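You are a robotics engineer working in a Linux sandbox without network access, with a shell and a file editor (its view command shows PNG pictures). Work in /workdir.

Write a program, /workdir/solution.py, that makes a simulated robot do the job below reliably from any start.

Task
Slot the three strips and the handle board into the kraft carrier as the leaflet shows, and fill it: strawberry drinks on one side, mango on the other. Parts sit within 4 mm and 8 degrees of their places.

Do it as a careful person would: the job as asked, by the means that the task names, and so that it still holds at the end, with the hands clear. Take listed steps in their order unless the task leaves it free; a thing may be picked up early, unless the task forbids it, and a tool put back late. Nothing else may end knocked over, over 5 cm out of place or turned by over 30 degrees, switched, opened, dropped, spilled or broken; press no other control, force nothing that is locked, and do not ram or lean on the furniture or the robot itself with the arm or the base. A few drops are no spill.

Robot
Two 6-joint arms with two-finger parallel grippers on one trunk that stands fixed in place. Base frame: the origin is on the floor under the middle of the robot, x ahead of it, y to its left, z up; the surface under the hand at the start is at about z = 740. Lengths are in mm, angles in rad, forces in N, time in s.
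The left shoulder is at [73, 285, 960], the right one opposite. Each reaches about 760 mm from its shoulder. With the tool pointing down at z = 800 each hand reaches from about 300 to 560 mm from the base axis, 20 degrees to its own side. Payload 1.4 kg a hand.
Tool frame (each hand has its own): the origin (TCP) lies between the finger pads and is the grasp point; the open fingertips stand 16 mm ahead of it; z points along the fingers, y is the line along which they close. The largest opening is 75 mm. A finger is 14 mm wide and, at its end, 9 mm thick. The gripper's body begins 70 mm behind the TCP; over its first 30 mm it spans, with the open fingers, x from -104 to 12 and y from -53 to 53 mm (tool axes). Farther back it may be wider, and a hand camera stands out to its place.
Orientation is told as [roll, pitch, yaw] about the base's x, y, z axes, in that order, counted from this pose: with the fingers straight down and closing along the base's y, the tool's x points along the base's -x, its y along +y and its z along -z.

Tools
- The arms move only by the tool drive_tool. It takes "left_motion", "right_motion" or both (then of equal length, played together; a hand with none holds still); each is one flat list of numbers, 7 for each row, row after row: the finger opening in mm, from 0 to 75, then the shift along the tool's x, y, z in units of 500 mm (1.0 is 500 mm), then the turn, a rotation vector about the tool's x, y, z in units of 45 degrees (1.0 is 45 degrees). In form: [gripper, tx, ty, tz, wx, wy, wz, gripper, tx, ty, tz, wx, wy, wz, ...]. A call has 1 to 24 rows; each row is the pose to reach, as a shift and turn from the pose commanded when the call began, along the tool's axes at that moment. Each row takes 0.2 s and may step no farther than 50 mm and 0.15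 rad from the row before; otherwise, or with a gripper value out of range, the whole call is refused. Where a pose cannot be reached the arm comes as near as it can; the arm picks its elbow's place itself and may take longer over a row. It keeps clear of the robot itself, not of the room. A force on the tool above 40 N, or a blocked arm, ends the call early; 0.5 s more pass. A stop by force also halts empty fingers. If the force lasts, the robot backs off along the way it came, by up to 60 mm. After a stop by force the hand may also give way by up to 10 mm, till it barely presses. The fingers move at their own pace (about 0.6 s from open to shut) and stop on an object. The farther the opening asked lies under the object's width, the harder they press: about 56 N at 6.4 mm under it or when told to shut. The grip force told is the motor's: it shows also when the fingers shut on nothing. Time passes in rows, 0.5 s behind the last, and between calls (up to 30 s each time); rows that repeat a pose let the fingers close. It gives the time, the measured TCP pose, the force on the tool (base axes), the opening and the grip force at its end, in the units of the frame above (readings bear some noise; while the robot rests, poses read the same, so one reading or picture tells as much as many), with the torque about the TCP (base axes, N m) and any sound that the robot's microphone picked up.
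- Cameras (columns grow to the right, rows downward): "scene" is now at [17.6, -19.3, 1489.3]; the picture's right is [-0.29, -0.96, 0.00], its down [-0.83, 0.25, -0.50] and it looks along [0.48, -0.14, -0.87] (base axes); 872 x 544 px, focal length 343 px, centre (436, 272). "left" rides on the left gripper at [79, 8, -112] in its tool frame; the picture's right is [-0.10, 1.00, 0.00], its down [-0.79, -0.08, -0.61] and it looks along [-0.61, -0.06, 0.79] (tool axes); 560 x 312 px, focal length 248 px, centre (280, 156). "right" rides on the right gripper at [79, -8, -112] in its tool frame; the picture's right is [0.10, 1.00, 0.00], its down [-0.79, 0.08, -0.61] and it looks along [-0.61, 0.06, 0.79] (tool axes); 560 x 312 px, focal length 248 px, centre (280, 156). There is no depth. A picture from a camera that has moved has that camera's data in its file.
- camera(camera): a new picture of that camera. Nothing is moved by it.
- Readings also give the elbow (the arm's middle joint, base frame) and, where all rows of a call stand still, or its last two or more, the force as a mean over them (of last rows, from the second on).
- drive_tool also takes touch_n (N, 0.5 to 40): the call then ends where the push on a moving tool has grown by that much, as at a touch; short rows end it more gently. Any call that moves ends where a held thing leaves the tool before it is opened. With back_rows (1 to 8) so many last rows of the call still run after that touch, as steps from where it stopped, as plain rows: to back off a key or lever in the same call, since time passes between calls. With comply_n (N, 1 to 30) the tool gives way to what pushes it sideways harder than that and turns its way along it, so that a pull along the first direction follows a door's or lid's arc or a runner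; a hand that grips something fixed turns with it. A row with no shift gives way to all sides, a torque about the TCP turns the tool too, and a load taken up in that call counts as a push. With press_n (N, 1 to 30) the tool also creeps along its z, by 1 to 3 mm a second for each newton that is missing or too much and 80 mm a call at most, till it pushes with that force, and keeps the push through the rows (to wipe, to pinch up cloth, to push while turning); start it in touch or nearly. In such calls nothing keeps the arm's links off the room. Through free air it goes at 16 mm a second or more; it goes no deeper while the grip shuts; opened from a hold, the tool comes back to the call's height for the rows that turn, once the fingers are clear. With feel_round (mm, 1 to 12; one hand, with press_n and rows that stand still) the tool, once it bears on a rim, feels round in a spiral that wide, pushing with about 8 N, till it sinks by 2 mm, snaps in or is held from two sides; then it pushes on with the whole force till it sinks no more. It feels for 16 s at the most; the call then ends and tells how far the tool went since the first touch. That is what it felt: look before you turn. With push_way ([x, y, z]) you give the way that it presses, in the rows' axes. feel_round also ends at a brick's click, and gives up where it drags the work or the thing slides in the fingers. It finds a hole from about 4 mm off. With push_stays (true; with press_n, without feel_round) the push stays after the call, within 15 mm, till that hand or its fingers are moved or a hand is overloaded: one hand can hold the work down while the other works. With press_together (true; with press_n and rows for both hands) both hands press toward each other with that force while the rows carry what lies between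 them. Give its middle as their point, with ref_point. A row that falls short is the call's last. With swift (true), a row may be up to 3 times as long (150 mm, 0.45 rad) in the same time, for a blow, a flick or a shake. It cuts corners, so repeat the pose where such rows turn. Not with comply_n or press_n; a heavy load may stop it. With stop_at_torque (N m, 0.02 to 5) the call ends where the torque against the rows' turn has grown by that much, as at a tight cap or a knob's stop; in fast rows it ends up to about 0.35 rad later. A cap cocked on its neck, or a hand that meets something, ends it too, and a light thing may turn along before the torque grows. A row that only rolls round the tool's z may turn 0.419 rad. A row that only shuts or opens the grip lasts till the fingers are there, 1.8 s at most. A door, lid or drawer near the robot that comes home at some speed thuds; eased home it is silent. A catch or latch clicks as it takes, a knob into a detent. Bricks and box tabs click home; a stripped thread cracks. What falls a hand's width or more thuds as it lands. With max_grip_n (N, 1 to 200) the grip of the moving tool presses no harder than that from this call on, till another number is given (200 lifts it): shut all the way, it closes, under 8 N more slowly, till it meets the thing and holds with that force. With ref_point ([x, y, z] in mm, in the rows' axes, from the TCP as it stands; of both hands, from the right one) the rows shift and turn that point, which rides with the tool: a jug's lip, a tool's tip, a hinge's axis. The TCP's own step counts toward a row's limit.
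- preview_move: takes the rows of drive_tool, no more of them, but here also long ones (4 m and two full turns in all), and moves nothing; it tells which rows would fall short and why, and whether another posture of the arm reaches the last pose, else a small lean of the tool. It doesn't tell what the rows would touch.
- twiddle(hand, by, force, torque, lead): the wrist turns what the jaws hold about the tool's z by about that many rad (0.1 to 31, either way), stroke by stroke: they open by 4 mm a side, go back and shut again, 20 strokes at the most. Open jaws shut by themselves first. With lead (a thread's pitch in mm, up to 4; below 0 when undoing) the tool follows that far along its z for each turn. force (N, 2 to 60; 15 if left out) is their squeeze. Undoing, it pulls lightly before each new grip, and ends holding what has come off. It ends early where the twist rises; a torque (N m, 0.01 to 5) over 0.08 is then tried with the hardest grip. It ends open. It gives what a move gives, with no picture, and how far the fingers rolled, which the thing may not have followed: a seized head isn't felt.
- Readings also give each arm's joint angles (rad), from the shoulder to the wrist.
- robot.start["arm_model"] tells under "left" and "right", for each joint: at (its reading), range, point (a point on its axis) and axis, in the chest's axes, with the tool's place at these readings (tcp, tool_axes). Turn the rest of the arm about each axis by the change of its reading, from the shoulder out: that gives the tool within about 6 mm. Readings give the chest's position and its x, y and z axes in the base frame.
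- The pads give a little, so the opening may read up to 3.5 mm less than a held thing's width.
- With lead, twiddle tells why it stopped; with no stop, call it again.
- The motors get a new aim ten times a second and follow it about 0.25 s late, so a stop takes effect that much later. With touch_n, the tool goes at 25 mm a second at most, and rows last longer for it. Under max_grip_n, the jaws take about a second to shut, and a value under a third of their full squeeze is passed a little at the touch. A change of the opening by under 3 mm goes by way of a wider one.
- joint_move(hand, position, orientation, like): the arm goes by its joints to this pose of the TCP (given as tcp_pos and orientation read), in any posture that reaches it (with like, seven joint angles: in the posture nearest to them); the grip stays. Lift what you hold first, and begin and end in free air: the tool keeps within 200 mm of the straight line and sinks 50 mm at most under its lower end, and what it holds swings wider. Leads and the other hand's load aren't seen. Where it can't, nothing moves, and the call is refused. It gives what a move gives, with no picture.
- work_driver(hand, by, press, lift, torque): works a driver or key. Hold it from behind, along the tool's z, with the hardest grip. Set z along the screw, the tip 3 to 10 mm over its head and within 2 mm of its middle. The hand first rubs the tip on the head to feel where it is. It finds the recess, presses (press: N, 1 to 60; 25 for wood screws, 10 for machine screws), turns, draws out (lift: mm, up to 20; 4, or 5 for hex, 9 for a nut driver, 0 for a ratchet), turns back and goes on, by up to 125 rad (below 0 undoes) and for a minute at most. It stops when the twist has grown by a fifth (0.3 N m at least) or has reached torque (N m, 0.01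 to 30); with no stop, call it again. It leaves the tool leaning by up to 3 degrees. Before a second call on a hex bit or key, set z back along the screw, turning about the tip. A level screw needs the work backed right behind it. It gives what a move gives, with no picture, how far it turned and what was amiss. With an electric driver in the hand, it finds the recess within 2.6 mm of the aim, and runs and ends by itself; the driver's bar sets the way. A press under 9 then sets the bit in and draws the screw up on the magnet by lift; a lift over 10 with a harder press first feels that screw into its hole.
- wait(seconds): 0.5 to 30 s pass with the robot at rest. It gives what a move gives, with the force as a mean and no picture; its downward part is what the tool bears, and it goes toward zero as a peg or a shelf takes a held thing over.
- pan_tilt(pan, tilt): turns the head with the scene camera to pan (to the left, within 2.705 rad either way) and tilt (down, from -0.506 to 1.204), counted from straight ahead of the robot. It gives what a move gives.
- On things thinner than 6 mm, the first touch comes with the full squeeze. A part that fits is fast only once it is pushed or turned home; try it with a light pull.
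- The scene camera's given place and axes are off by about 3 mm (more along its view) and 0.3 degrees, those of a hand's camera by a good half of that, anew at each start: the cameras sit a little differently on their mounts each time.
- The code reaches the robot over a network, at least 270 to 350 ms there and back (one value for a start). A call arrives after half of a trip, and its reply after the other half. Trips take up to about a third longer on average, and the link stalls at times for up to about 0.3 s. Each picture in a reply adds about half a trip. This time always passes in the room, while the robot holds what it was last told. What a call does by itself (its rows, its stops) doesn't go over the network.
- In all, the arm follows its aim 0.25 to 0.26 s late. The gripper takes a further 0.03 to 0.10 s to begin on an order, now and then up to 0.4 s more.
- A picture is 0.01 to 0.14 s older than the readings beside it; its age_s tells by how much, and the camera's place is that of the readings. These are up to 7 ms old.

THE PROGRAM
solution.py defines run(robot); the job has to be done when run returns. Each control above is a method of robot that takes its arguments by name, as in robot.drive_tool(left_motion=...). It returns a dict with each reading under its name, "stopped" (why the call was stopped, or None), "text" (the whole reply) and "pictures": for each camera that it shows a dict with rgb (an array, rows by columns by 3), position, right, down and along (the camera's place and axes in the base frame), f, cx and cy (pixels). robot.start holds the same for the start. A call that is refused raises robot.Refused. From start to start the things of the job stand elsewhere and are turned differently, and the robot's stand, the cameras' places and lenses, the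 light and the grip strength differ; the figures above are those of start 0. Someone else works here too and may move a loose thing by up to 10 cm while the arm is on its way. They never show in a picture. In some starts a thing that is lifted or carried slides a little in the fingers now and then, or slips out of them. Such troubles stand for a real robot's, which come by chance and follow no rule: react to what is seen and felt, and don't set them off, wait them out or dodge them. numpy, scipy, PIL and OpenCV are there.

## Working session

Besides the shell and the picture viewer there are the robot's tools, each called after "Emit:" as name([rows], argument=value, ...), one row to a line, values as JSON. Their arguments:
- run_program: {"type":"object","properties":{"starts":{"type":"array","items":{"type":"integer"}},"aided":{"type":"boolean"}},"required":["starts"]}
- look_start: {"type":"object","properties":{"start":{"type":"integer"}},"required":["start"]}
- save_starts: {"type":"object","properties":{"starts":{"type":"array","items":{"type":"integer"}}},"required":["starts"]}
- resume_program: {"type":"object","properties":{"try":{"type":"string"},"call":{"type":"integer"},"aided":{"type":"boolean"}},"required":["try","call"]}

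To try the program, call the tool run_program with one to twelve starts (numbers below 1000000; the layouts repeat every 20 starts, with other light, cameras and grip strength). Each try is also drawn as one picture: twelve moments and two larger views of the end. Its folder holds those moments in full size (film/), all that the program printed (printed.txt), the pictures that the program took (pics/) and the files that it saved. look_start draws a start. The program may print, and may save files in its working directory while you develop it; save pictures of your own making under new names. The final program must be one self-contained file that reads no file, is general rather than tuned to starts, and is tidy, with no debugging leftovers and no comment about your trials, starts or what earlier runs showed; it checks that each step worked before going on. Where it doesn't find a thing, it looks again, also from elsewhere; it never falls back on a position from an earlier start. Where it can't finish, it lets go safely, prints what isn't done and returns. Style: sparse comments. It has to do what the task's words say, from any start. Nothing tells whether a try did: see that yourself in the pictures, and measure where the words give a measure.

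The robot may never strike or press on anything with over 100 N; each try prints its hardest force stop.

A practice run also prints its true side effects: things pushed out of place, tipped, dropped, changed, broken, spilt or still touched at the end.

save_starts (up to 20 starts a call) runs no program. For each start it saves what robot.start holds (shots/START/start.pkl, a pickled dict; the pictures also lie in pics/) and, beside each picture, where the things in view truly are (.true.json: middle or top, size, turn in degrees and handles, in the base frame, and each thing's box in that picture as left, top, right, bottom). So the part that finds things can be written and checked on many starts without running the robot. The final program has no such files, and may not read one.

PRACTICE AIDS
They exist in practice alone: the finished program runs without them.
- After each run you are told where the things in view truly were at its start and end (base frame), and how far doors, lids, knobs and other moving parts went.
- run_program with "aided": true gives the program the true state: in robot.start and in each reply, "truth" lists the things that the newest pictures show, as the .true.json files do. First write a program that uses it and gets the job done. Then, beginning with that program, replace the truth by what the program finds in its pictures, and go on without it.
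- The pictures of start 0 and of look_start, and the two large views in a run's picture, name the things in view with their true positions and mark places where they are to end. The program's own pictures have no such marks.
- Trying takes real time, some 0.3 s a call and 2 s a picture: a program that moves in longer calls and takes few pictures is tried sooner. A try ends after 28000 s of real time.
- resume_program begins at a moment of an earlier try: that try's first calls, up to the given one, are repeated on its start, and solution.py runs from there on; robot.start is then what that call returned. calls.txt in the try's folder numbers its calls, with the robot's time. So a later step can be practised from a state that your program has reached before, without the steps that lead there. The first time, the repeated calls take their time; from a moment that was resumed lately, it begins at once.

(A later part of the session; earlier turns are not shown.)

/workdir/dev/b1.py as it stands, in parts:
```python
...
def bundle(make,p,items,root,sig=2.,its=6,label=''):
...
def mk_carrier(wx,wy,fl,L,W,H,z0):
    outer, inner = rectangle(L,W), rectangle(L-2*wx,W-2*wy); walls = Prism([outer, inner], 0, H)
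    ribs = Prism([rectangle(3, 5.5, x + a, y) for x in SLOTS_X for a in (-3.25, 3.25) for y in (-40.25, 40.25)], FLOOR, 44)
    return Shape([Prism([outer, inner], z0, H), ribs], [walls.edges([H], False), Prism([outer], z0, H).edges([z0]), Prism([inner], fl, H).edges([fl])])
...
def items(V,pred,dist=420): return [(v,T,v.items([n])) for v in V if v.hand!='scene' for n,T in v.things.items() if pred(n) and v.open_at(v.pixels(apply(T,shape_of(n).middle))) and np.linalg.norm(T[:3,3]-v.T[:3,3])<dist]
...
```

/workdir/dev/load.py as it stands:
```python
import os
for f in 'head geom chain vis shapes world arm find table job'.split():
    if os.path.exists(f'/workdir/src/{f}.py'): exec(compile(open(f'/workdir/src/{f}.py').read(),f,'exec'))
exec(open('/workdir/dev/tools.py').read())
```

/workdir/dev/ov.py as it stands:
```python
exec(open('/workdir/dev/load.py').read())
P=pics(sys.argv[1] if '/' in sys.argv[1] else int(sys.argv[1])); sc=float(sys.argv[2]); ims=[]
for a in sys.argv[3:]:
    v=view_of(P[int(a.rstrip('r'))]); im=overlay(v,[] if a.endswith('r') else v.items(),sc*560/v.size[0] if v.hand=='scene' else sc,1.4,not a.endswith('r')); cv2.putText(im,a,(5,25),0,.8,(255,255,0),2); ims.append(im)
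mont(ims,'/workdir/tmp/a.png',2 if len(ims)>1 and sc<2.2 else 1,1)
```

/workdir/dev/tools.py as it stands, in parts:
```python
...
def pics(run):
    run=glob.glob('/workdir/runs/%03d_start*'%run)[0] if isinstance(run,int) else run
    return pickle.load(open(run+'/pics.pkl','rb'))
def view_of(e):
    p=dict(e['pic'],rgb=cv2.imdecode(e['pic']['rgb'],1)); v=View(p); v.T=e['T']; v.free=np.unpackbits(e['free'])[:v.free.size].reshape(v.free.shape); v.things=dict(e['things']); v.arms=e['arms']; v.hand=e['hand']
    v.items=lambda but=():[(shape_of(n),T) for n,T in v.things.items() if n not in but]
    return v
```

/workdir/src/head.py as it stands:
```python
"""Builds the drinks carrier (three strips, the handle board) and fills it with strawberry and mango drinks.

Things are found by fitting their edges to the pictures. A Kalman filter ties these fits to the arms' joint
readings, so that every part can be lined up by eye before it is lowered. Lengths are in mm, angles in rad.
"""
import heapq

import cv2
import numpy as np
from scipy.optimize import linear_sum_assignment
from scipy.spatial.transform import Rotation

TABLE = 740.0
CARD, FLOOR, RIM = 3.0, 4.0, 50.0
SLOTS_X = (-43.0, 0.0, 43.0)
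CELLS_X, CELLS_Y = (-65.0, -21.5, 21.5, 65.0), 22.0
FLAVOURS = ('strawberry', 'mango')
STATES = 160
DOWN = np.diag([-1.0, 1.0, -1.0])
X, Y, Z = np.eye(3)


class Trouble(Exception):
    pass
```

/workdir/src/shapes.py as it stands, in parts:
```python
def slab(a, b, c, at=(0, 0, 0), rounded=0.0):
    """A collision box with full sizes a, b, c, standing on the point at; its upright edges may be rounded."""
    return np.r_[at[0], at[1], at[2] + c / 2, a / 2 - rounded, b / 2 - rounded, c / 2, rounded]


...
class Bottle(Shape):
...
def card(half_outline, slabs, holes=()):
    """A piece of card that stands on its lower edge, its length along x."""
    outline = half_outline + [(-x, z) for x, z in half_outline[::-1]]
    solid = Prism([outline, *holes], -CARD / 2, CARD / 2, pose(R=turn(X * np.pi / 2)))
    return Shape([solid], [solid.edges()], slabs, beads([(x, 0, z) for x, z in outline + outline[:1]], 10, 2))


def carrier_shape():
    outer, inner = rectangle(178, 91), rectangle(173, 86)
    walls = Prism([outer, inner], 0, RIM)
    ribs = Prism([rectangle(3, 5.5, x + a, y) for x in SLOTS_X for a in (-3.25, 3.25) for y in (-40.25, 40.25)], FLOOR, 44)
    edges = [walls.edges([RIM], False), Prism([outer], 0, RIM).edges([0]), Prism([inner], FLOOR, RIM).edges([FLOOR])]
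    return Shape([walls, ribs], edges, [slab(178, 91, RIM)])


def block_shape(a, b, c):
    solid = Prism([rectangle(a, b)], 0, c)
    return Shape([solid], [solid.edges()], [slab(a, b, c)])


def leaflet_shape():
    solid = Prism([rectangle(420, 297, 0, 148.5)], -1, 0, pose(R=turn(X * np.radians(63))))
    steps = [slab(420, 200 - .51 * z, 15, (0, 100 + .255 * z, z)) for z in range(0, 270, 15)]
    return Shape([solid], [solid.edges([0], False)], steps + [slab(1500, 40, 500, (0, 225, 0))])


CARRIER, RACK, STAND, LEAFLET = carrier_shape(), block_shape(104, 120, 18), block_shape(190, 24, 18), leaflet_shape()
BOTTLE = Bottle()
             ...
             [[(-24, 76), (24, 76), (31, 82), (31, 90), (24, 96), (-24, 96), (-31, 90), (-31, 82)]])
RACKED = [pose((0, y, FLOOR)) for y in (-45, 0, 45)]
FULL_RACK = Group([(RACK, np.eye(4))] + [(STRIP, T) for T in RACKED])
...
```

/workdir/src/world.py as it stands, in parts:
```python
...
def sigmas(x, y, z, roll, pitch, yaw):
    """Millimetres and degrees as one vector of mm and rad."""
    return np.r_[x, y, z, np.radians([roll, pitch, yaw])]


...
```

```bash
cd /workdir; cat dev/b1.py dev/s2.py; cat tmp/all.txt | head -60; ls runs runs/010_start1 | head -80; cat runs/010_start1/trace.txt | head -230
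```

```text
exec(open('/workdir/dev/load.py').read())
def bundle(make,p,items,root,sig=2.,its=6,label=''):
    names=list(p); x=np.array([p[k] for k in names],float); x0=x.copy(); poses=[T for v,T,o in items]
    for it in range(its):
        sh=make(**dict(zip(names,x))); H=np.eye(len(x))/sig**2; g=(x0-x)/sig**2; shares=[]
        dE=np.array([(make(**dict(zip(names,x+.01*e))).lines-sh.lines)/.01 for e in np.eye(len(x))])
        for i,(v,T0,ot) in enumerate(items):
            f=refine(v,sh,poses[i],T0,root,ot,(7,5,3,2) if it==0 else (3,2)); poses[i]=T=f.T; shares.append(f.share)
            if f.count<15 or f.share<.35: continue
            mid,half=v.marks(sh,T,ot); U,t,n=v.normals(T,mid,half); reach=6 if it<2 else 3
            S,W=peaks(v.edge_profiles(U,t,n,reach),reach,4); sg=[3,2,1.2,.8,.6][min(it,4)]
            like=W*np.exp(-.5*(S/sg)**2); like/=like.sum(1,keepdims=True)+.15; w=like.sum(1); r=(like*S).sum(1)
            E=sh.lines; e=E[:,1]-E[:,0]; fr=np.clip(((mid[:,None]-E[:,0])*e).sum(-1)/np.maximum((e*e).sum(-1),1e-9),0,1)
            k=np.linalg.norm(E[:,0]+fr[...,None]*e-mid[:,None],axis=-1).argmin(1); fr=fr[np.arange(len(k)),k][:,None]
            J=v.jacobian(T,mid,n); B=((dE[:,k,0]*(1-fr)+dE[:,k,1]*fr)*J[:,:3]).sum(-1).T; A=J@root
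            Haa=A.T@(A*w[:,None])+np.eye(6); Hab=A.T@(B*w[:,None]); ga=A.T@r-np.linalg.solve(root,unstep(inverse(T0)@T))
            H+=B.T@(B*w[:,None])-Hab.T@np.linalg.solve(Haa,Hab); g+=B.T@r-Hab.T@np.linalg.solve(Haa,ga)
        x+=np.linalg.solve(H,g)*(1.3 if it>1 else 1)
    print(label,len(items),'share %.2f'%np.mean(shares),' '.join('%s=%.2f(%.2f)'%a for a in zip(names,x,np.sqrt(np.diag(np.linalg.inv(H))))))
    return make(**dict(zip(names,x))),poses
def mk_carrier(wx,wy,fl,L,W,H,z0):
    outer, inner = rectangle(L,W), rectangle(L-2*wx,W-2*wy); walls = Prism([outer, inner], 0, H)
    ribs = Prism([rectangle(3, 5.5, x + a, y) for x in SLOTS_X for a in (-3.25, 3.25) for y in (-40.25, 40.25)], FLOOR, 44)
    return Shape([Prism([outer, inner], z0, H), ribs], [walls.edges([H], False), Prism([outer], z0, H).edges([z0]), Prism([inner], fl, H).edges([fl])])
def mk_card(half,t,holes=()):
    outline = half + [(-x, z) for x, z in half[::-1]]
    solid = Prism([outline, *holes], -t / 2, t / 2, pose(R=turn(X * np.pi / 2))); return Shape([solid], [solid.edges()])
def mk_strip(t,n,nz,c,cz,L): return mk_card([(L-1.5,0),(L,2),(L,54),(c,54),(n,cz),(n,nz)],t)
def mk_board(t,n,nz,c,cz,sx,sh,h0,h1,hx,hz0,hz1,L):
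    r=(hz1-hz0)/2; arc=[(hx-r+r*np.cos(a),hz0+r+r*np.sin(a)) for a in np.linspace(-np.pi/2,np.pi/2,5)]
    return mk_card([(n,nz),(n,cz),(c,0),(sx-c,0),(sx-n,cz),(sx-n,nz),(sx+n,nz),(sx+n,cz),(sx+c,0),(L-1.5,0),(L,2),(L,sh),(h0,sh),(h1,108)],t,[arc+[(-x,z) for x,z in arc[::-1]]])
def items(V,pred,dist=420): return [(v,T,v.items([n])) for v in V if v.hand!='scene' for n,T in v.things.items() if pred(n) and v.open_at(v.pixels(apply(T,shape_of(n).middle))) and np.linalg.norm(T[:3,3]-v.T[:3,3])<dist]
if __name__=='__main__':
    V=[view_of(e) for r in sys.argv[2:] for e in pics(int(r))]; R=np.diag(sigmas(2,2,2,1,1,1)); w=sys.argv[1]
    if 'c' in w: bundle(lambda **k:mk_carrier(L=178,**k),dict(wx=2.5,wy=2.5,fl=4,W=91,H=50,z0=0),items(V,lambda n:n=='carrier'),R,label='carrier')
    if 's' in w: bundle(lambda **k:mk_strip(**k),dict(t=3,n=1.75,nz=23,c=4.5,cz=50,L=42),items(V,lambda n:n.startswith('strip'),260),R,label='strip')
    if 'b' in w: bundle(lambda **k:mk_board(L=85,**k),dict(t=3,n=1.75,nz=24,c=4.5,cz=4,sx=43,sh=54,h0=60,h1=49,hx=33,hz0=75,hz1=94),items(V,lambda n:n=='board'),np.diag(sigmas(4,4,2,2,1,2)),label='board')
    if 'r' in w:
        bundle(block_shape,dict(a=100,b=120,c=16),items(V,lambda n:n=='rack'),np.diag(sigmas(3,3,.7,.3,.3,1)),4,label='rack')
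        bundle(block_shape,dict(a=186,b=28,c=16),items(V,lambda n:n=='stand'),np.diag(sigmas(3,4,.7,.3,.3,2)),4,label='stand')
exec(open('dev/load.py').read())
ims=[]
d=lambda f:'(%.0f %.0f %.0f %.0f° sh%.2f n%d s%.0f)'%(*f.T[:3,3],np.degrees(yaw_of(f.T)),f.share,f.count,f.score)
for s in range(10):
    S,o=pickle.load(open(f'runs/009_start{s}/log.pkl','rb')); v=View(o['pictures']['scene']); t0=time.time()
    ls=find_leaflets(v); t1=time.time(); ot=[(LEAFLET,f.T) for f in ls]; fs=[]
    for sh in (CARRIER,FULL_RACK,FULL_STAND): fs.append(find_brown(v,sh,(180,-300),(680,350),ot)); ot.append((sh,fs[-1].T))
    t2=time.time()
    bs=find_bottles(v,(150,-520),(720,300),ot); t3=time.time()
    tr=[T for sh,T in truths(o['truth']) if sh is BOTTLE]
    print(s,*map(d,fs),np.diff([t0,t1,t2,t3]))
    print('   ',' '.join('%s%.2f/%d/%.0f'%(n[0],f.share,f.count,min(np.linalg.norm(f.T[:2,3]-T[:2,3]) for T in tr)) for n,f in bs))
    if s in(4,6):
        im=overlay(v,list(zip((CARRIER,FULL_RACK,FULL_STAND),[f.T for f in fs]))+[(LEAFLET,f.T) for f in ls]+[(BOTTLE,f.T) for n,f in bs[:8]],4)
        ims.append(im[250:1450,950:2800])
mont(ims[:1],'tmp/a.png',1,1)
===== 0 [271.7, 17.1, 967.0] [309.7, -243.9, 965.3] [-0.295, 1.051] 342.6 247.7 [-0.0, 0.0, 960.0]
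   kraft drinks carrier [392.0, -45.0, 765.0] [178.0, 91.0, 50.0] -90.0 0
   cross strip [370.0, 135.0, 771.0] [84.0, 3.0, 54.0] -90.0 0
   cross strip [415.0, 135.0, 771.0] [84.0, 3.0, 54.0] -90.0 0
   cross strip [460.0, 135.0, 771.0] [84.0, 3.0, 54.0] -90.0 0
   handle board [537.0, 80.0, 798.0] [170.0, 3.0, 108.0] -90.0 2
   strawberry drink [362.0, -185.0, 782.0] [38.0, 38.0, 84.0] -90.0 0
   strawberry drink [417.0, -306.0, 782.0] [38.0, 38.0, 84.0] -98.0 0
   strawberry drink [498.0, -317.0, 782.0] [38.0, 38.0, 84.0] -32.0 0
   strawberry drink [524.0, -184.0, 782.0] [38.0, 38.0, 84.0] 15.0 0
   mango drink [380.0, -246.0, 782.0] [38.0, 38.0, 84.0] 85.0 0
   mango drink [511.0, -61.0, 782.0] [38.0, 38.0, 84.0] -149.0 0
   mango drink [483.0, -249.0, 782.0] [38.0, 38.0, 84.0] -146.0 0
   mango drink [433.0, -182.0, 782.0] [38.0, 38.0, 84.0] -93.0 0
   double-sided tape roll [395.0, -425.0, 752.0] [98.0, 98.0, 24.0] -90.0 0
   narrow hub [515.0, -450.0, 793.0] [85.0, 85.0, 56.0] -90.0 0
   tape dispenser [424.0, -590.0, 785.0] [132.0, 160.0, 90.0] -90.0 0
===== 1 [257.5, 86.1, 1015.0] [333.7, -210.3, 965.9] [-0.122, 1.126] 404.9 247.7 [-0.3, -0.0, 960.1]
   kraft drinks carrier [290.0, 20.0, 765.0] [178.0, 91.0, 50.0] -91.0 0
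   cross strip [270.0, 185.0, 771.0] [84.0, 3.0, 54.0] -90.0 0
   cross strip [315.0, 185.0, 771.0] [84.0, 3.0, 54.0] -90.0 0
   cross strip [360.0, 185.0, 771.0] [84.0, 3.0, 54.0] -90.0 0
   handle board [437.0, 130.0, 798.0] [170.0, 3.0, 108.0] -90.0 2
   strawberry drink [392.0, -19.0, 782.0] [38.0, 38.0, 84.0] 147.0 0
   strawberry drink [410.0, -266.0, 782.0] [38.0, 38.0, 84.0] 19.0 0
   strawberry drink [249.0, -268.0, 782.0] [38.0, 38.0, 84.0] -4.0 0
   strawberry drink [426.0, -92.0, 782.0] [38.0, 38.0, 84.0] -103.0 0
   mango drink [257.0, -146.0, 782.0] [38.0, 38.0, 84.0] -68.0 0
   mango drink [332.0, -158.0, 782.0] [38.0, 38.0, 84.0] -66.0 0
   mango drink [335.0, -273.0, 782.0] [38.0, 38.0, 84.0] -16.0 0
   mango drink [406.0, -153.0, 782.0] [38.0, 38.0, 84.0] 4.0 0
   narrow hub [415.0, -400.0, 793.0] [85.0, 85.0, 56.0] -90.0 0
   double-sided tape roll [295.0, -375.0, 752.0] [98.0, 98.0, 24.0] -90.0 0
   leaflet [578.0, -7.0, 873.0] [420.0, 193.0, 265.0] -90.0 0
===== 2 [311.7, 117.5, 966.1] [257.1, -468.8, 964.0] [0.089, 1.068] 374.1 247.7 [-0.0, 0.1, 960.0]
   kraft drinks carrier [423.0, 74.0, 765.0] [178.0, 91.0, 50.0] -87.0 0
   cross strip [370.0, 235.0, 771.0] [84.0, 3.0, 54.0] -90.0 0
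   cross strip [415.0, 235.0, 771.0] [84.0, 3.0, 54.0] -90.0 0
   cross strip [460.0, 235.0, 771.0] [84.0, 3.0, 54.0] -90.0 0
   handle board [537.0, 180.0, 798.0] [170.0, 3.0, 108.0] -90.0 2
   strawberry drink [421.0, -86.0, 782.0] [38.0, 38.0, 84.0] 165.0 0
   strawberry drink [577.0, -206.0, 782.0] [38.0, 38.0, 84.0] -144.0 0
   strawberry drink [365.0, -221.0, 782.0] [38.0, 38.0, 84.0] -1.0 0
   strawberry drink [520.0, -39.0, 782.0] [38.0, 38.0, 84.0] -92.0 0
   mango drink [368.0, -154.0, 782.0] [38.0, 38.0, 84.0] -79.0 0
   mango drink [311.0, 73.0, 782.0] [38.0, 38.0, 84.0] -21.0 0
   mango drink [490.0, -178.0, 782.0] [38.0, 38.0, 84.0] -30.0 0
   mango drink [483.0, -109.0, 782.0] [38.0, 38.0, 84.0] -90.0 0
   tape dispenser [424.0, -490.0, 785.0] [132.0, 160.0, 90.0] -90.0 0
   double-sided tape roll [395.0, -325.0, 752.0] [98.0, 98.0, 24.0] -90.0 0
   kraft tape roll [395.0, -655.0, 758.0] [102.0, 102.0, 36.0] -90.0 0
===== 3 [301.1, 142.5, 965.6] [311.1, -118.8, 987.8] [0.232, 1.148] 372.1 247.7 [0.1, -0.0, 959.9]
   kraft drinks carrier [306.0, 44.0, 765.0] [178.0, 91.0, 50.0] -88.0 0
   cross strip [270.0, 235.0, 771.0] [84.0, 3.0, 54.0] -90.0 0
   cross strip [315.0, 235.0, 771.0] [84.0, 3.0, 54.0] -90.0 0
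   cross strip [360.0, 235.0, 771.0] [84.0, 3.0, 54.0] -90.0 0
   handle board [437.0, 180.0, 798.0] [170.0, 3.0, 108.0] -90.0 2
   strawberry drink [402.0, 72.0, 782.0] [38.0, 38.0, 84.0] 2.0 0
   strawberry drink [369.0, -100.0, 782.0] [38.0, 38.0, 84.0] -46.0 0
   strawberry drink [328.0, -213.0, 782.0] [38.0, 38.0, 84.0] 42.0 0
runs:
002_start19
003_start19
004_start1
005_start1
006_start1
007_start1
008_start1
009_start0
009_start1
009_start2
009_start3
009_start4
009_start5
009_start6
009_start7
009_start8
009_start9
010_start1

runs/010_start1:
calls.txt
film
film.png
pics
pics.pkl
printed.txt
solution.py
state100.pkl
state140.pkl
state48.pkl
state74.pkl
state9.pkl
trace.txt
 travel left [235. 360. 985.] yaw 17 tilt 6 miss 1.5
 travel right [ 235. -360.  985.] yaw -17 tilt 6 miss 3.3
 look 0 scene call 3
     carrier ok 0.73/114 0.73/114 [-1.03 2.28 -8.60 | -0.2 -0.0 -0.0]
     rack ok 0.55/110 0.55/110 [0.17 -0.02 -0.30 | 0.0 0.0 -0.0]
     stand ok 0.45/88 0.45/88 [0.33 -0.05 0.20 | -0.1 0.1 -0.4]
     s0 ok 0.75/72 0.76/72 [-0.35 0.07 0.16 | 0.0 -0.1 0.0]
     s1 ok 0.75/71 0.75/71 [-1.07 0.05 0.39 | -0.1 -0.1 0.0]
     s2 ok 0.75/70 0.76/70 [-1.86 0.27 0.29 | 0.0 -0.1 -0.0]
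     s3 ok 0.74/70 0.74/70 [-1.84 0.09 0.67 | -0.1 -0.0 0.0]
     m0 ok 0.78/70 0.78/70 [-2.57 0.81 0.28 | -0.0 -0.0 0.0]
     m1 ok 0.78/71 0.78/71 [-2.40 0.98 0.29 | -0.0 -0.0 0.0]
     m2 ok 0.73/70 0.73/70 [-2.31 0.88 0.39 | -0.0 -0.0 0.0]
     m3 ok 0.77/70 0.77/70 [-3.17 1.21 0.27 | 0.0 -0.1 -0.0]
 travel right [ 324.  -104.5  897.7] yaw 49 tilt 33 miss 1.6
 look 1 right call 5
     fingers ok 0.95/72 0.95/72 [2.14 0.56 -4.48 | -0.1 -0.0 0.0]
     carrier ok 0.77/176 0.77/176 [-13.74 -3.26 11.51 | -0.2 3.6 -2.6]
     s0 ok 0.60/79 [0.10 -1.00 1.06 | -0.2 -0.1 -0.1]
     s2 ok 0.59/79 [-0.68 0.30 0.40 | -0.1 -0.0 -0.0]
 travel right [ 235. -360.  985.] yaw -17 tilt 6 miss 2.7
 travel left [221.  176.7 875.2] yaw -121 tilt 32 miss 1.0
 look 2 left call 9
     fingers ok 0.93/67 0.93/67 [-3.18 0.61 0.33 | 0.0 -0.1 0.0]
     carrier ok 0.58/158 0.72/154 [13.02 -11.55 -0.64 | 0.7 -0.1 -3.4]
CHECKPOINT 9 time None cpu 11
==== MOVE strip0
 travel left [274.2 179.1 850. ] yaw -90 tilt 10 miss 1.0
 look 3 left call 11
     carrier ok 0.85/55 0.85/54 [-3.01 6.65 -0.80 | 0.5 0.7 0.5]
     rack ok 0.84/29 [-2.90 -0.65 -0.61 | -0.0 -0.0 0.4]
     stand FAIL 0.25/55 
     strip0 FAIL 0.51/45 
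     strip1 FAIL 0.48/50 
     strip2 ok 0.66/56 [2.51 0.73 0.31 | -1.3 0.1 -0.0]
     board FAIL 0.45/91 
  slide left [274.3 178.9 814.8] err [0.1 0.6 0.7] 0.1° F [-0.7, -0.2, 0.0] w 21.6
 look 4 left call 13
     carrier ok 0.86/22 [1.41 -1.01 0.45 | 0.1 -0.0 -0.2]
     rack ok 0.85/26 [-0.72 -0.38 -0.55 | -0.1 -0.0 0.2]
     stand FAIL 0.26/63 
     strip0 FAIL 0.42/57 
     strip1 ok 0.60/60 [3.08 0.29 0.27 | -0.2 0.2 -0.2]
     strip2 ok 0.64/78 [-0.09 -0.10 0.82 | 0.6 0.2 -0.1]
     board FAIL 0.49/86 
  slide left [274.2 178.8 794.8] err [ 1.4 -0.8  1.5] 0.3° F [0.3, -0.7, 0.8] w 21.6
  slide left [274.2 178.8 794.8] err [ 0.9 -0.6  0.5] 0.3° F [2.4, 0.9, 0.7] w 21.6
  slide left [274.2 178.8 794.8] err [-1.3  0.   0.3] 0.3° F [-0.2, 0.3, 0.6] w 21.6
  jaws left 0 -> 1.1
  slide left [273.2 179.8 869.9] err [ 0.9 -0.4  1.4] 0.4° F [0.5, 0.4, -2.0] w 1.1
 look 5 left call 19
     strip0 ok 0.59/45 0.70/43 [4.71 -0.16 0.23 | 0.0 -0.0 -0.0]
 travel left [298.8  64.6 872.9] yaw -1 tilt 10 miss 2.0
 look 6 left call 21
     carrier ok 0.79/248 0.79/248 [-3.12 5.52 1.15 | 0.3 0.3 0.4]
     strip0 ok 0.58/43 [0.17 -0.02 -0.17 | 0.0 -0.0 0.0]
  slide left [299.2  62.6 850.6] err [ 0.4 -0.8 -0.3] 0.3° F [-0.5, -0.6, 0.2] w 1.1
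 travel right [ 285.1 -127.7  880.6] yaw 4 tilt 14 miss 1.0
 look 7 right call 24
     carrier ok 0.78/167 0.78/169 [-2.32 -0.83 1.84 | -0.1 0.8 0.1]
     strip0 ok 0.75/61 [-1.90 0.08 1.07 | -0.1 0.4 -0.2]
  slide left [299.2  62.2 843.6] err [ 1.2 -0.8  1.1] 0.2° F [-0.3, 0.3, 0.1] w 1.1
  slide left [299.2  62.2 843.6] err [-0.1 -2.4  0.6] 0.2° F [0.6, -0.9, -0.1] w 1.1
  slide left [299.2  62.2 843.6] err [ 0.4 -0.2 -0.3] 0.3° F [1.9, 0.0, 0.7] w 1.1
 look 8 left call 28
     carrier ok 0.74/280 [-0.63 -0.02 0.22 | 0.0 0.1 0.1]
     strip0 ok 0.59/42 [0.10 -0.03 -0.03 | 0.0 -0.1 0.0]
   off [0.76 -0.79 49.51 | -0.2 -0.1 0.2]
  slide left [299.5  62.  843.4] err [-0.1  1.  -0.5] 0.3° F [1.5, -0.3, -0.1] w 1.1
  slide left [299.5  62.  843.4] err [ 0.2 -0.2  1.6] 0.2° F [-0.5, 0.3, 0.5] w 1.1
  slide left [299.5  62.  843.4] err [ 1.5 -0.4  1.1] 0.2° F [0.3, -1.0, 0.1] w 1.1
 look 9 left call 32
     carrier ok 0.74/277 [0.37 -0.29 -0.02 | -0.0 -0.0 -0.0]
     strip0 ok 0.61/42 [0.03 -0.03 -0.04 | 0.0 -0.0 -0.0]
   off [2.01 -0.03 50.69 | -0.1 -0.1 0.2]
  slide left [299.5  62.1 843.5] err [-1.2  1.3 -2.2] 0.3° F [-0.1, -0.4, 0.1] w 1.1
  slide left [299.5  62.1 843.5] err [ 0.7 -0.1  2.2] 0.2° F [-0.2, 0.9, -0.1] w 1.1
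  slide left [299.5  62.1 843.5] err [ 1.7 -2.2  1.3] 0.4° F [0.7, -0.2, 0.0] w 1.1
 look 10 left call 36
     carrier ok 0.75/276 [1.05 -0.82 0.08 | -0.0 -0.1 -0.2]
     strip0 ok 0.57/43 [0.04 -0.01 -0.06 | 0.0 -0.0 0.0]
   off [3.07 -1.39 50.92 | -0.3 -0.4 0.1]
  slide left [299.4  62.3 843.6] err [-1.9  0.6 -0.8] 0.4° F [0.5, -1.8, 0.2] w 1.1
  slide left [299.4  62.3 843.6] err [ 0.5 -0.2 -0.7] 0.3° F [-0.2, -0.2, -0.1] w 1.1
  slide left [299.4  62.3 843.6] err [-0.1  1.  -0.7] 0.1° F [0.1, -0.3, -0.2] w 1.1
 look 11 left call 40
     carrier ok 0.74/283 [-0.54 0.81 0.17 | 0.1 0.0 0.1]
     strip0 ok 0.60/43 [0.05 -0.01 -0.05 | -0.0 -0.0 -0.0]
   off [-0.52 0.45 48.85 | -0.1 0.1 -0.0]
  slide left [299.5  62.2 833.6] err [-0.8  0.5 -2.1] 0.3° F [1.4, 0.0, 1.2] w 1.1
   off [-0.99 0.81 37.90 | 0.2 0.1 0.0]
  slide left [299.5  62.2 825.6] err [-1.2  1.8 -2.8] 0.7° F [-0.3, -0.3, 0.8] w 1.1
   off [-1.65 2.30 29.28 | 0.5 0.5 0.0]
  slide left [299.5  62.2 805.6] err [-0.6  0.6 -1.5] 0.8° F [0.0, 0.2, 0.3] w 1.1
   off [-1.18 1.08 10.60 | 0.5 0.6 -0.2]
  slide left [299.5  62.2 791.6] err [-1.3  0.8  3.2] 0.5° F [0.5, -0.2, 6.5] w 1.1
   off [-1.64 1.00 1.25 | 0.2 0.4 -0.1]
  slide left [298.2  63.  794.8] err [0.1 0.2 0. ] 0.1° F [-1.0, 1.4, 4.0] w 1.1
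  jaws left 14 -> 13.8
  slide left [298.3  63.3 854.8] err [-0.7  1.  -3.6] 0.7° F [-0.3, 0.4, -0.5] w 13.8
 look 12 left call 48
     carrier ok 0.74/272 0.74/271 [-0.52 -1.16 0.33 | 0.0 -0.0 -0.0]
     strip0 ok 0.59/52 [-0.08 0.48 0.34 | -0.7 -0.2 -0.0]
CHECKPOINT 48 time None cpu 14
==== MOVE strip1
 travel left [319.3 173.5 849.8] yaw -90 tilt 10 miss 1.6
 look 13 left call 50
     carrier ok 0.91/35 [-0.61 -0.68 -0.51 | -0.1 0.1 -0.0]
     rack ok 0.84/46 [1.35 0.06 -1.87 | -0.0 -0.2 -0.1]
     stand FAIL 0.24/53 
     strip1 ok 0.61/50 [-0.05 -0.31 0.20 | 0.3 -0.0 0.2]
     strip2 ok 0.59/51 [-0.07 0.00 0.06 | 0.1 -0.0 0.0]
     board FAIL 0.27/132 
  slide left [319.3 173.4 814.8] err [ 0.5 -0.   0.1] 0.3° F [-0.2, 0.4, 1.0] w 22.0
 look 14 left call 52
     carrier ok 0.90/23 [0.45 -0.18 0.55 | 0.1 -0.1 -0.1]
     rack ok 0.86/33 [0.30 0.08 -0.67 | 0.0 -0.1 0.0]
     stand FAIL 0.19/59 
     strip1 FAIL 0.46/57 
     strip2 ok 0.61/60 [0.12 -0.03 0.01 | 0.1 0.0 -0.1]
     board FAIL 0.36/145 
  slide left [319.1 173.5 794.8] err [-0.1  0.3  0.6] 0.2° F [0.1, 1.0, 0.1] w 22.0
  jaws left 0 -> 1.2
  slide left [318.2 173.9 869.3] err [ 1.  -0.5  0.2] 0.5° F [-0.6, 0.5, -0.5] w 1.2
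 look 15 left call 56
     strip1 ok 0.76/50 [0.27 -0.24 0.14 | 0.3 0.1 0.3]
 travel right [ 235. -360.  985.] yaw -17 tilt 6 miss 1.4
 travel left [301.6  20.2 872.6] yaw -1 tilt 10 miss 2.2
 look 16 left call 59
     carrier ok 0.77/217 0.77/216 [-1.17 3.51 1.54 | 0.3 0.0 0.3]
     strip1 ok 0.63/50 [-0.06 -0.03 -0.15 | 0.1 0.1 0.1]
  slide left [302.3  19.6 850.6] err [ 0.3 -2.5  2.1] 0.3° F [-0.4, -0.2, -0.1] w 1.2
 travel right [ 237.5 -139.1  915.8] yaw -22 tilt -1 miss 0.6
 look 17 right call 62
     carrier ok 0.80/186 [-4.65 -1.88 1.31 | -0.4 0.8 -0.1]
     strip1 ok 0.72/63 [-1.63 1.53 0.59 | 0.1 0.3 -0.1]
  slide left [301.7  19.6 843.8] err [-1.4  0.6  0.1] 0.4° F [0.4, -0.3, -0.2] w 1.2
  slide left [301.7  19.6 843.8] err [-0.5  0.3 -0.7] 0.1° F [0.1, -0.5, 0.4] w 1.2
  slide left [301.7  19.6 843.8] err [-0.1  0.4 -0.6] 0.2° F [0.4, -1.0, -0.9] w 1.2
 look 18 left call 66
     carrier ok 0.75/248 [-1.01 -0.67 0.27 | -0.1 0.1 0.1]
     strip1 ok 0.66/49 [0.03 -0.03 -0.08 | -0.0 0.0 0.0]
   off [0.42 -0.27 49.17 | -0.2 -0.0 0.1]
  slide left [302.1  19.4 833.6] err [-0.6  0.   0.1] 0.2° F [0.4, 0.5, 0.3] w 1.2
   off [-0.51 0.02 40.07 | -0.1 -0.1 0.0]
  slide left [302.1  19.4 825.6] err [-0.1  0.9  0.3] 0.2° F [0.1, -0.3, 1.1] w 1.2
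   off [0.00 0.91 32.31 | -0.1 -0.2 -0.1]
  slide left [302.1  19.4 805.6] err [-0.6  1.1 -0.1] 0.4° F [-1.1, -0.2, 0.9] w 1.2
   off [-0.42 0.91 11.86 | -0.3 -0.2 0.1]
  slide left [302.1  19.4 791.6] err [-1.5  0.9  0.9] 0.1° F [-0.5, 1.0, 2.6] w 1.2
   off [-1.58 0.89 -1.12 | -0.0 0.1 -0.0]
  slide left [300.5  20.3 792.4] err [0.3 0.1 0.2] 0.1° F [-0.9, 0.3, 2.4] w 1.2
  jaws left 14 -> 13.9
  slide left [302.4  18.9 852.9] err [-0.1  0.8 -2.3] 0.3° F [-0.1, 0.1, -0.4] w 13.9
 look 19 left call 74
     carrier ok 0.75/227 0.75/227 [-1.00 -0.44 1.00 | 0.0 -0.1 0.3]
     strip1 ok 0.54/54 [-0.19 0.25 0.06 | -0.5 -0.3 0.0]
CHECKPOINT 74 time None cpu 17
==== MOVE strip2
 travel left [365.5 172.3 849.8] yaw -90 tilt 10 miss 1.8
 look 20 left call 76
     carrier ok 0.86/54 [-1.21 -1.88 -0.96 | -0.3 0.1 0.1]
     rack ok 0.86/51 [0.87 0.53 -1.44 | 0.1 -0.1 -0.2]
     stand FAIL 0.23/50 
     strip0 ok 0.66/17 [-0.13 0.01 0.06 | 0.0 0.1 0.0]
     strip2 FAIL 0.50/50 
     board FAIL 0.40/113 
  slide left [365.1 172.3 814.7] err [ 0.5 -0.4  0.4] 0.4° F [0.0, -0.5, 0.8] w 22.0
 look 21 left call 78
     carrier ok 0.79/41 [0.41 -0.22 0.43 | 0.0 -0.0 -0.0]
     rack ok 0.86/67 [1.40 -0.50 -1.27 | -0.1 0.1 0.0]
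     stand FAIL 0.24/55 
     strip2 FAIL 0.49/57 
     board FAIL 0.46/83 
  slide left [365.7 172.2 794.6] err [-1.8  1.9 -0.2] 0.3° F [-0.1, 0.1, -0.5] w 22.0
  slide left [365.7 172.2 794.6] err [-0.5  0.   1.2] 0.2° F [-1.7, 0.5, 0.7] w 22.0
  slide left [365.7 172.2 794.6] err [ 0.7 -0.2 -0.7] 0.1° F [-1.2, 0.3, 0.5] w 22.0
  jaws left 0 -> 1.6
  slide left [365.8 171.6 868.7] err [ 0.7 -0.2 -0.9] 0.3° F [0.1, 0.6, -1.5] w 1.6
 look 22 left call 84
     strip2 ok 0.74/51 [-0.21 -0.10 -0.21 | 0.1 0.0 0.0]
 travel right [ 235. -360.  985.] yaw -17 tilt 6 miss 0.9
 travel left [300.8 -22.2 872.6] yaw -1 tilt 10 miss 0.4
 look 23 left call 87
     carrier ok 0.57/174 [-1.50 2.58 1.67 | 0.3 0.0 0.5]
     strip2 ok 0.66/51 [-0.00 -0.05 -0.22 | 0.0 0.0 0.0]
  slide left [301.5 -22.4 850.7] err [ 0.4 -1.5  3.1] 0.5° F [0.4, -0.7, 1.6] w 1.6
 travel right [ 219.1 -178.2  908.4] yaw -12 tilt 11 miss 2.3
 look 24 right call 90
     carrier ok 0.79/155 [-1.22 0.56 1.19 | 0.1 0.2 -0.2]
     strip2 ok 0.42/50 [-0.97 1.86 0.92 | 0.2 0.1 0.0]
  slide left [301.6 -22.1 843.6] err [0.1 0.2 0. ] 0.2° F [0.6, -0.3, 1.3] w 1.6
 look 25 left call 92
     carrier ok 0.72/218 [-0.61 0.81 0.20 | 0.1 0.0 -0.1]
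     strip2 ok 0.63/52 [0.01 -0.05 -0.09 | 0.0 -0.0 -0.0]
   off [-0.14 0.33 49.68 | 0.1 0.1 0.1]
  slide left [301.8 -22.2 833.4] err [ 0.6 -0.7  1. ] 0.1° F [-0.9, -0.2, -0.1] w 1.6
   off [0.56 -0.66 40.99 | -0.1 -0.1 0.1]
  slide left [301.8 -22.2 825.4] err [ 0.8 -0.7  1.4] 0.2° F [0.0, -0.8, 0.4] w 1.6
   off [0.91 -0.65 33.33 | -0.1 -0.1 0.2]
  slide left [301.8 -22.2 805.4] err [ 0.3 -0.2  0.8] 0.2° F [-0.7, 0.3, 0.2] w 1.6
   off [0.41 -0.28 12.75 | -0.1 -0.1 0.2]
  slide left [301.8 -22.2 791.4] err [-0.1 -0.7  1.1] 0.3° F [-0.1, 0.1, 2.3] w 1.6
   off [-0.19 -0.90 -0.92 | -0.2 0.1 0.2]
  slide left [301.7 -22.9 792.5] err [0.3 0.1 0.2] 0.1° F [-1.0, 1.4, 1.6] w 1.6
  jaws left 14 -> 14.6
  slide left [302.5 -22.8 852.5] err [-0.1  1.4 -1.3] 0.2° F [1.1, -1.9, -1.2] w 14.6
 look 26 left call 100
     carrier ok 0.74/199 0.74/197 [-0.38 0.55 0.97 | 0.0 -0.1 0.0]
     strip2 ok 0.56/60 [-0.17 -0.46 0.36 | -0.2 -0.3 0.0]
CHECKPOINT 100 time None cpu 20
==== MOVE board
 travel left [443.3 126.7 905. ] yaw -87 tilt 10 miss 2.7
 look 27 left call 102
     carrier ok 0.79/147 [-2.64 -1.78 -1.71 | -0.2 0.3 -0.0]
     stand FAIL 0.27/41 
     strip0 ok 0.63/43 [0.07 0.02 -0.25 | 0.0 0.0 0.0]
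     strip1 ok 0.63/35 [-0.17 -0.03 0.16 | -0.0 0.2 0.1]
     strip2 ok 0.65/33 [-0.06 -0.03 0.28 | 0.0 -0.0 0.0]
     board FAIL 0.50/80 
     s0 ok 0.63/24 [0.10 -0.81 0.74 | -0.1 -0.1 -0.1]
  slide left [442.5 127.1 870. ] err [ 0.4 -0.3  2.1] 0.1° F [0.0, 0.2, 0.7] w 22.4
  slide left [442.5 127.1 870. ] err [-0.2  0.2 -0. ] 0.2° F [1.7, -0.6, 0.4] w 22.4
 look 28 left call 105
     carrier ok 0.79/146 [0.52 -0.74 0.31 | 0.0 -0.0 -0.1]
     stand FAIL 0.28/44 
     strip0 ok 0.64/50 [0.02 -0.00 0.01 | 0.0 -0.0 0.0]
     strip1 ok 0.67/39 [-0.01 -0.01 0.05 | -0.0 -0.0 -0.0]
     strip2 ok 0.66/35 [0.04 -0.02 0.05 | 0.0 0.1 0.0]
     board FAIL 0.39/92 
```

View /workdir/start0/pics/000_scene.png

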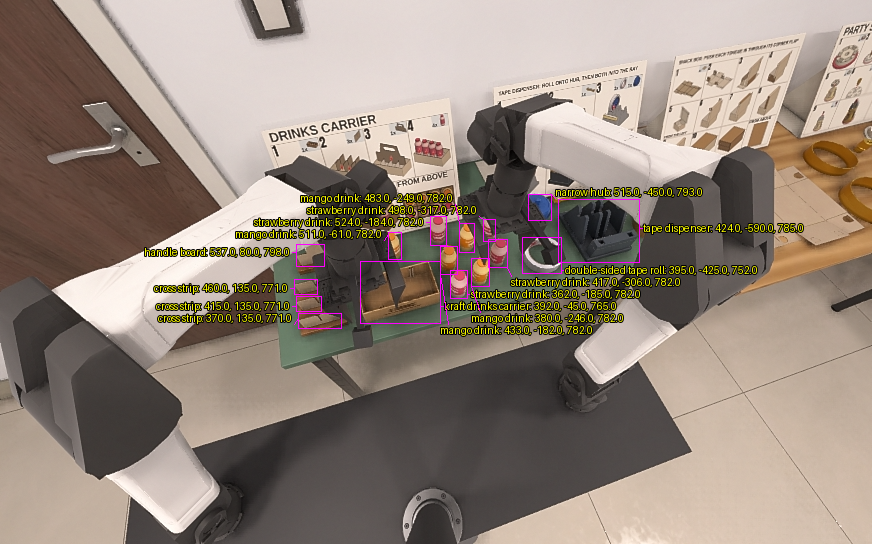

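```bash
cd /workdir; python - <<'E'
import re
s=open('src/shapes.py').read()
a=s.index("CARRIER, RACK, STAND, LEAFLET ="); b=s.index("RACKED =")
s=s[:a]+'''def slot(x, depth):
    return [(x - 4.7, 0), (x - 1.65, 4), (x - 1.65, depth), (x + 1.65, depth), (x + 1.65, 4), (x + 4.7, 0)]


CARRIER, RACK, STAND, LEAFLET = carrier_shape(), block_shape(104, 121, 16), block_shape(187, 33, 17), leaflet_shape()
BOTTLE = Bottle()
STRIP = card(slot(0, 24)[3:3] + [(40.7, 0), (42.2, 2), (42.2, 54), (4.7, 54), (1.65, 50), (1.65, 23)], [slab(84, CARD, 54)])
HOLE = [(24.7 + 10 * np.cos(a), 84 + 10 * np.sin(a)) for a in np.linspace(-np.pi / 2, np.pi / 2, 5)]
BOARD = card(slot(0, 24)[3:] + slot(43, 24) + [(83.5, 0), (85, 2), (85, 54), (60, 54), (48, 108)],
             [slab(170, CARD, 54), slab(120, CARD, 72), slab(112, CARD, 90), slab(104, CARD, 108)],
             [HOLE + [(-x, z) for x, z in HOLE[::-1]]])
'''.replace("slot(0, 24)[3:3] + ","")+s[b:]
open('src/shapes.py','w').write(s)
s=open('src/head.py').read().replace("CARD, FLOOR, RIM = 3.0,","CARD, FLOOR, RIM = 2.5,"); open('src/head.py','w').write(s)
E
cat > dev/b2.py <<'E'
exec(open('/workdir/dev/b1.py').read().split("if __name__")[0])
V=[view_of(e) for r in sys.argv[1:] for e in pics(int(r))]; R=np.diag(sigmas(2,2,2,1,1,1))
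it=items(V,lambda n:n=='carrier')
bundle(lambda **k:mk_carrier(L=178,W=91,H=50,**k),dict(wx=2.5,wy=2.5,fl=4,z0=0),it,R,label='carrier')
bundle(lambda **k:mk_carrier(L=178,H=50,z0=0,**k),dict(wx=2.5,wy=2.5,fl=4,W=91),it,R,label='carrier')
E
python dev/b2.py 10; python dev/ov.py 10 3 19r
```

```text
carrier 28 share 0.76 wx=0.26(0.05) wy=2.65(0.03) fl=2.94(0.11) z0=0.21(0.19)
carrier 28 share 0.74 wx=0.04(0.04) wy=2.73(0.03) fl=2.33(0.10) W=91.68(0.08)
```

View /workdir/tmp/a.png

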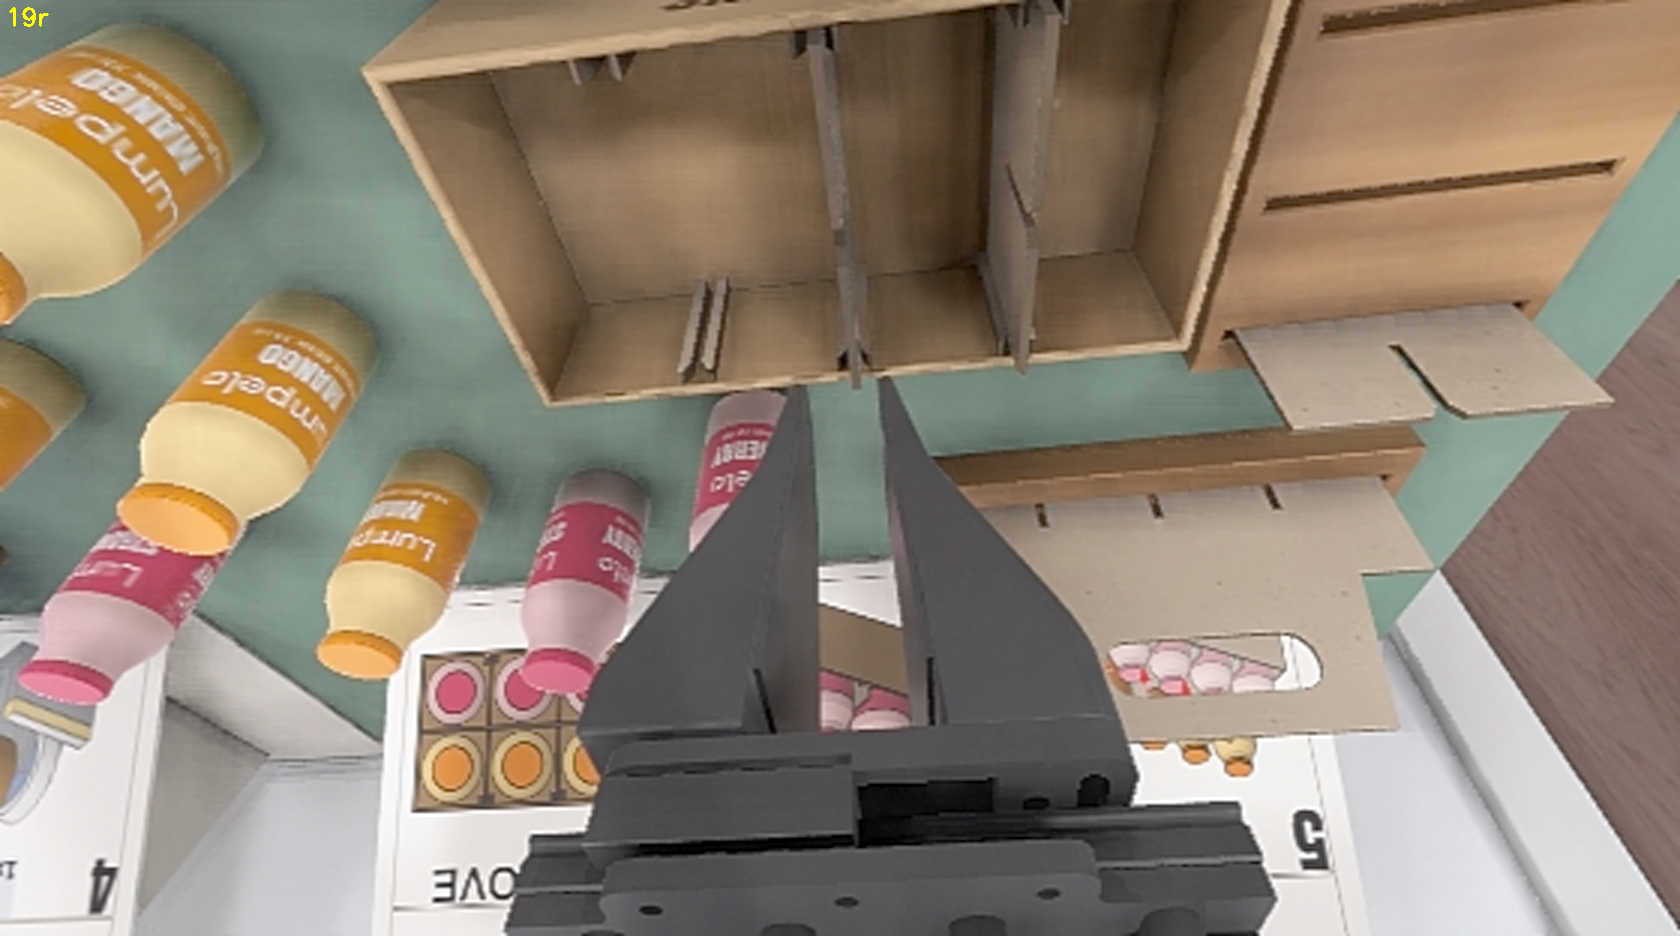

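```bash
cd /workdir; python dev/ov.py 10 3 19; cat >> dev/b2.py <<'E'
bundle(lambda **k:mk_carrier(H=50,z0=0,**k),dict(L=182,wx=2.5,wy=2.5,fl=3,W=91),it,R,label='carrier')
E
python dev/b2.py 10
```

```text
carrier 28 share 0.76 wx=0.26(0.05) wy=2.65(0.03) fl=2.94(0.11) z0=0.21(0.19)
carrier 28 share 0.74 wx=0.04(0.04) wy=2.73(0.03) fl=2.33(0.10) W=91.68(0.08)
carrier 28 share 0.74 L=176.39(0.25) wx=0.07(0.04) wy=2.74(0.03) fl=2.77(0.11) W=91.27(0.14)
```

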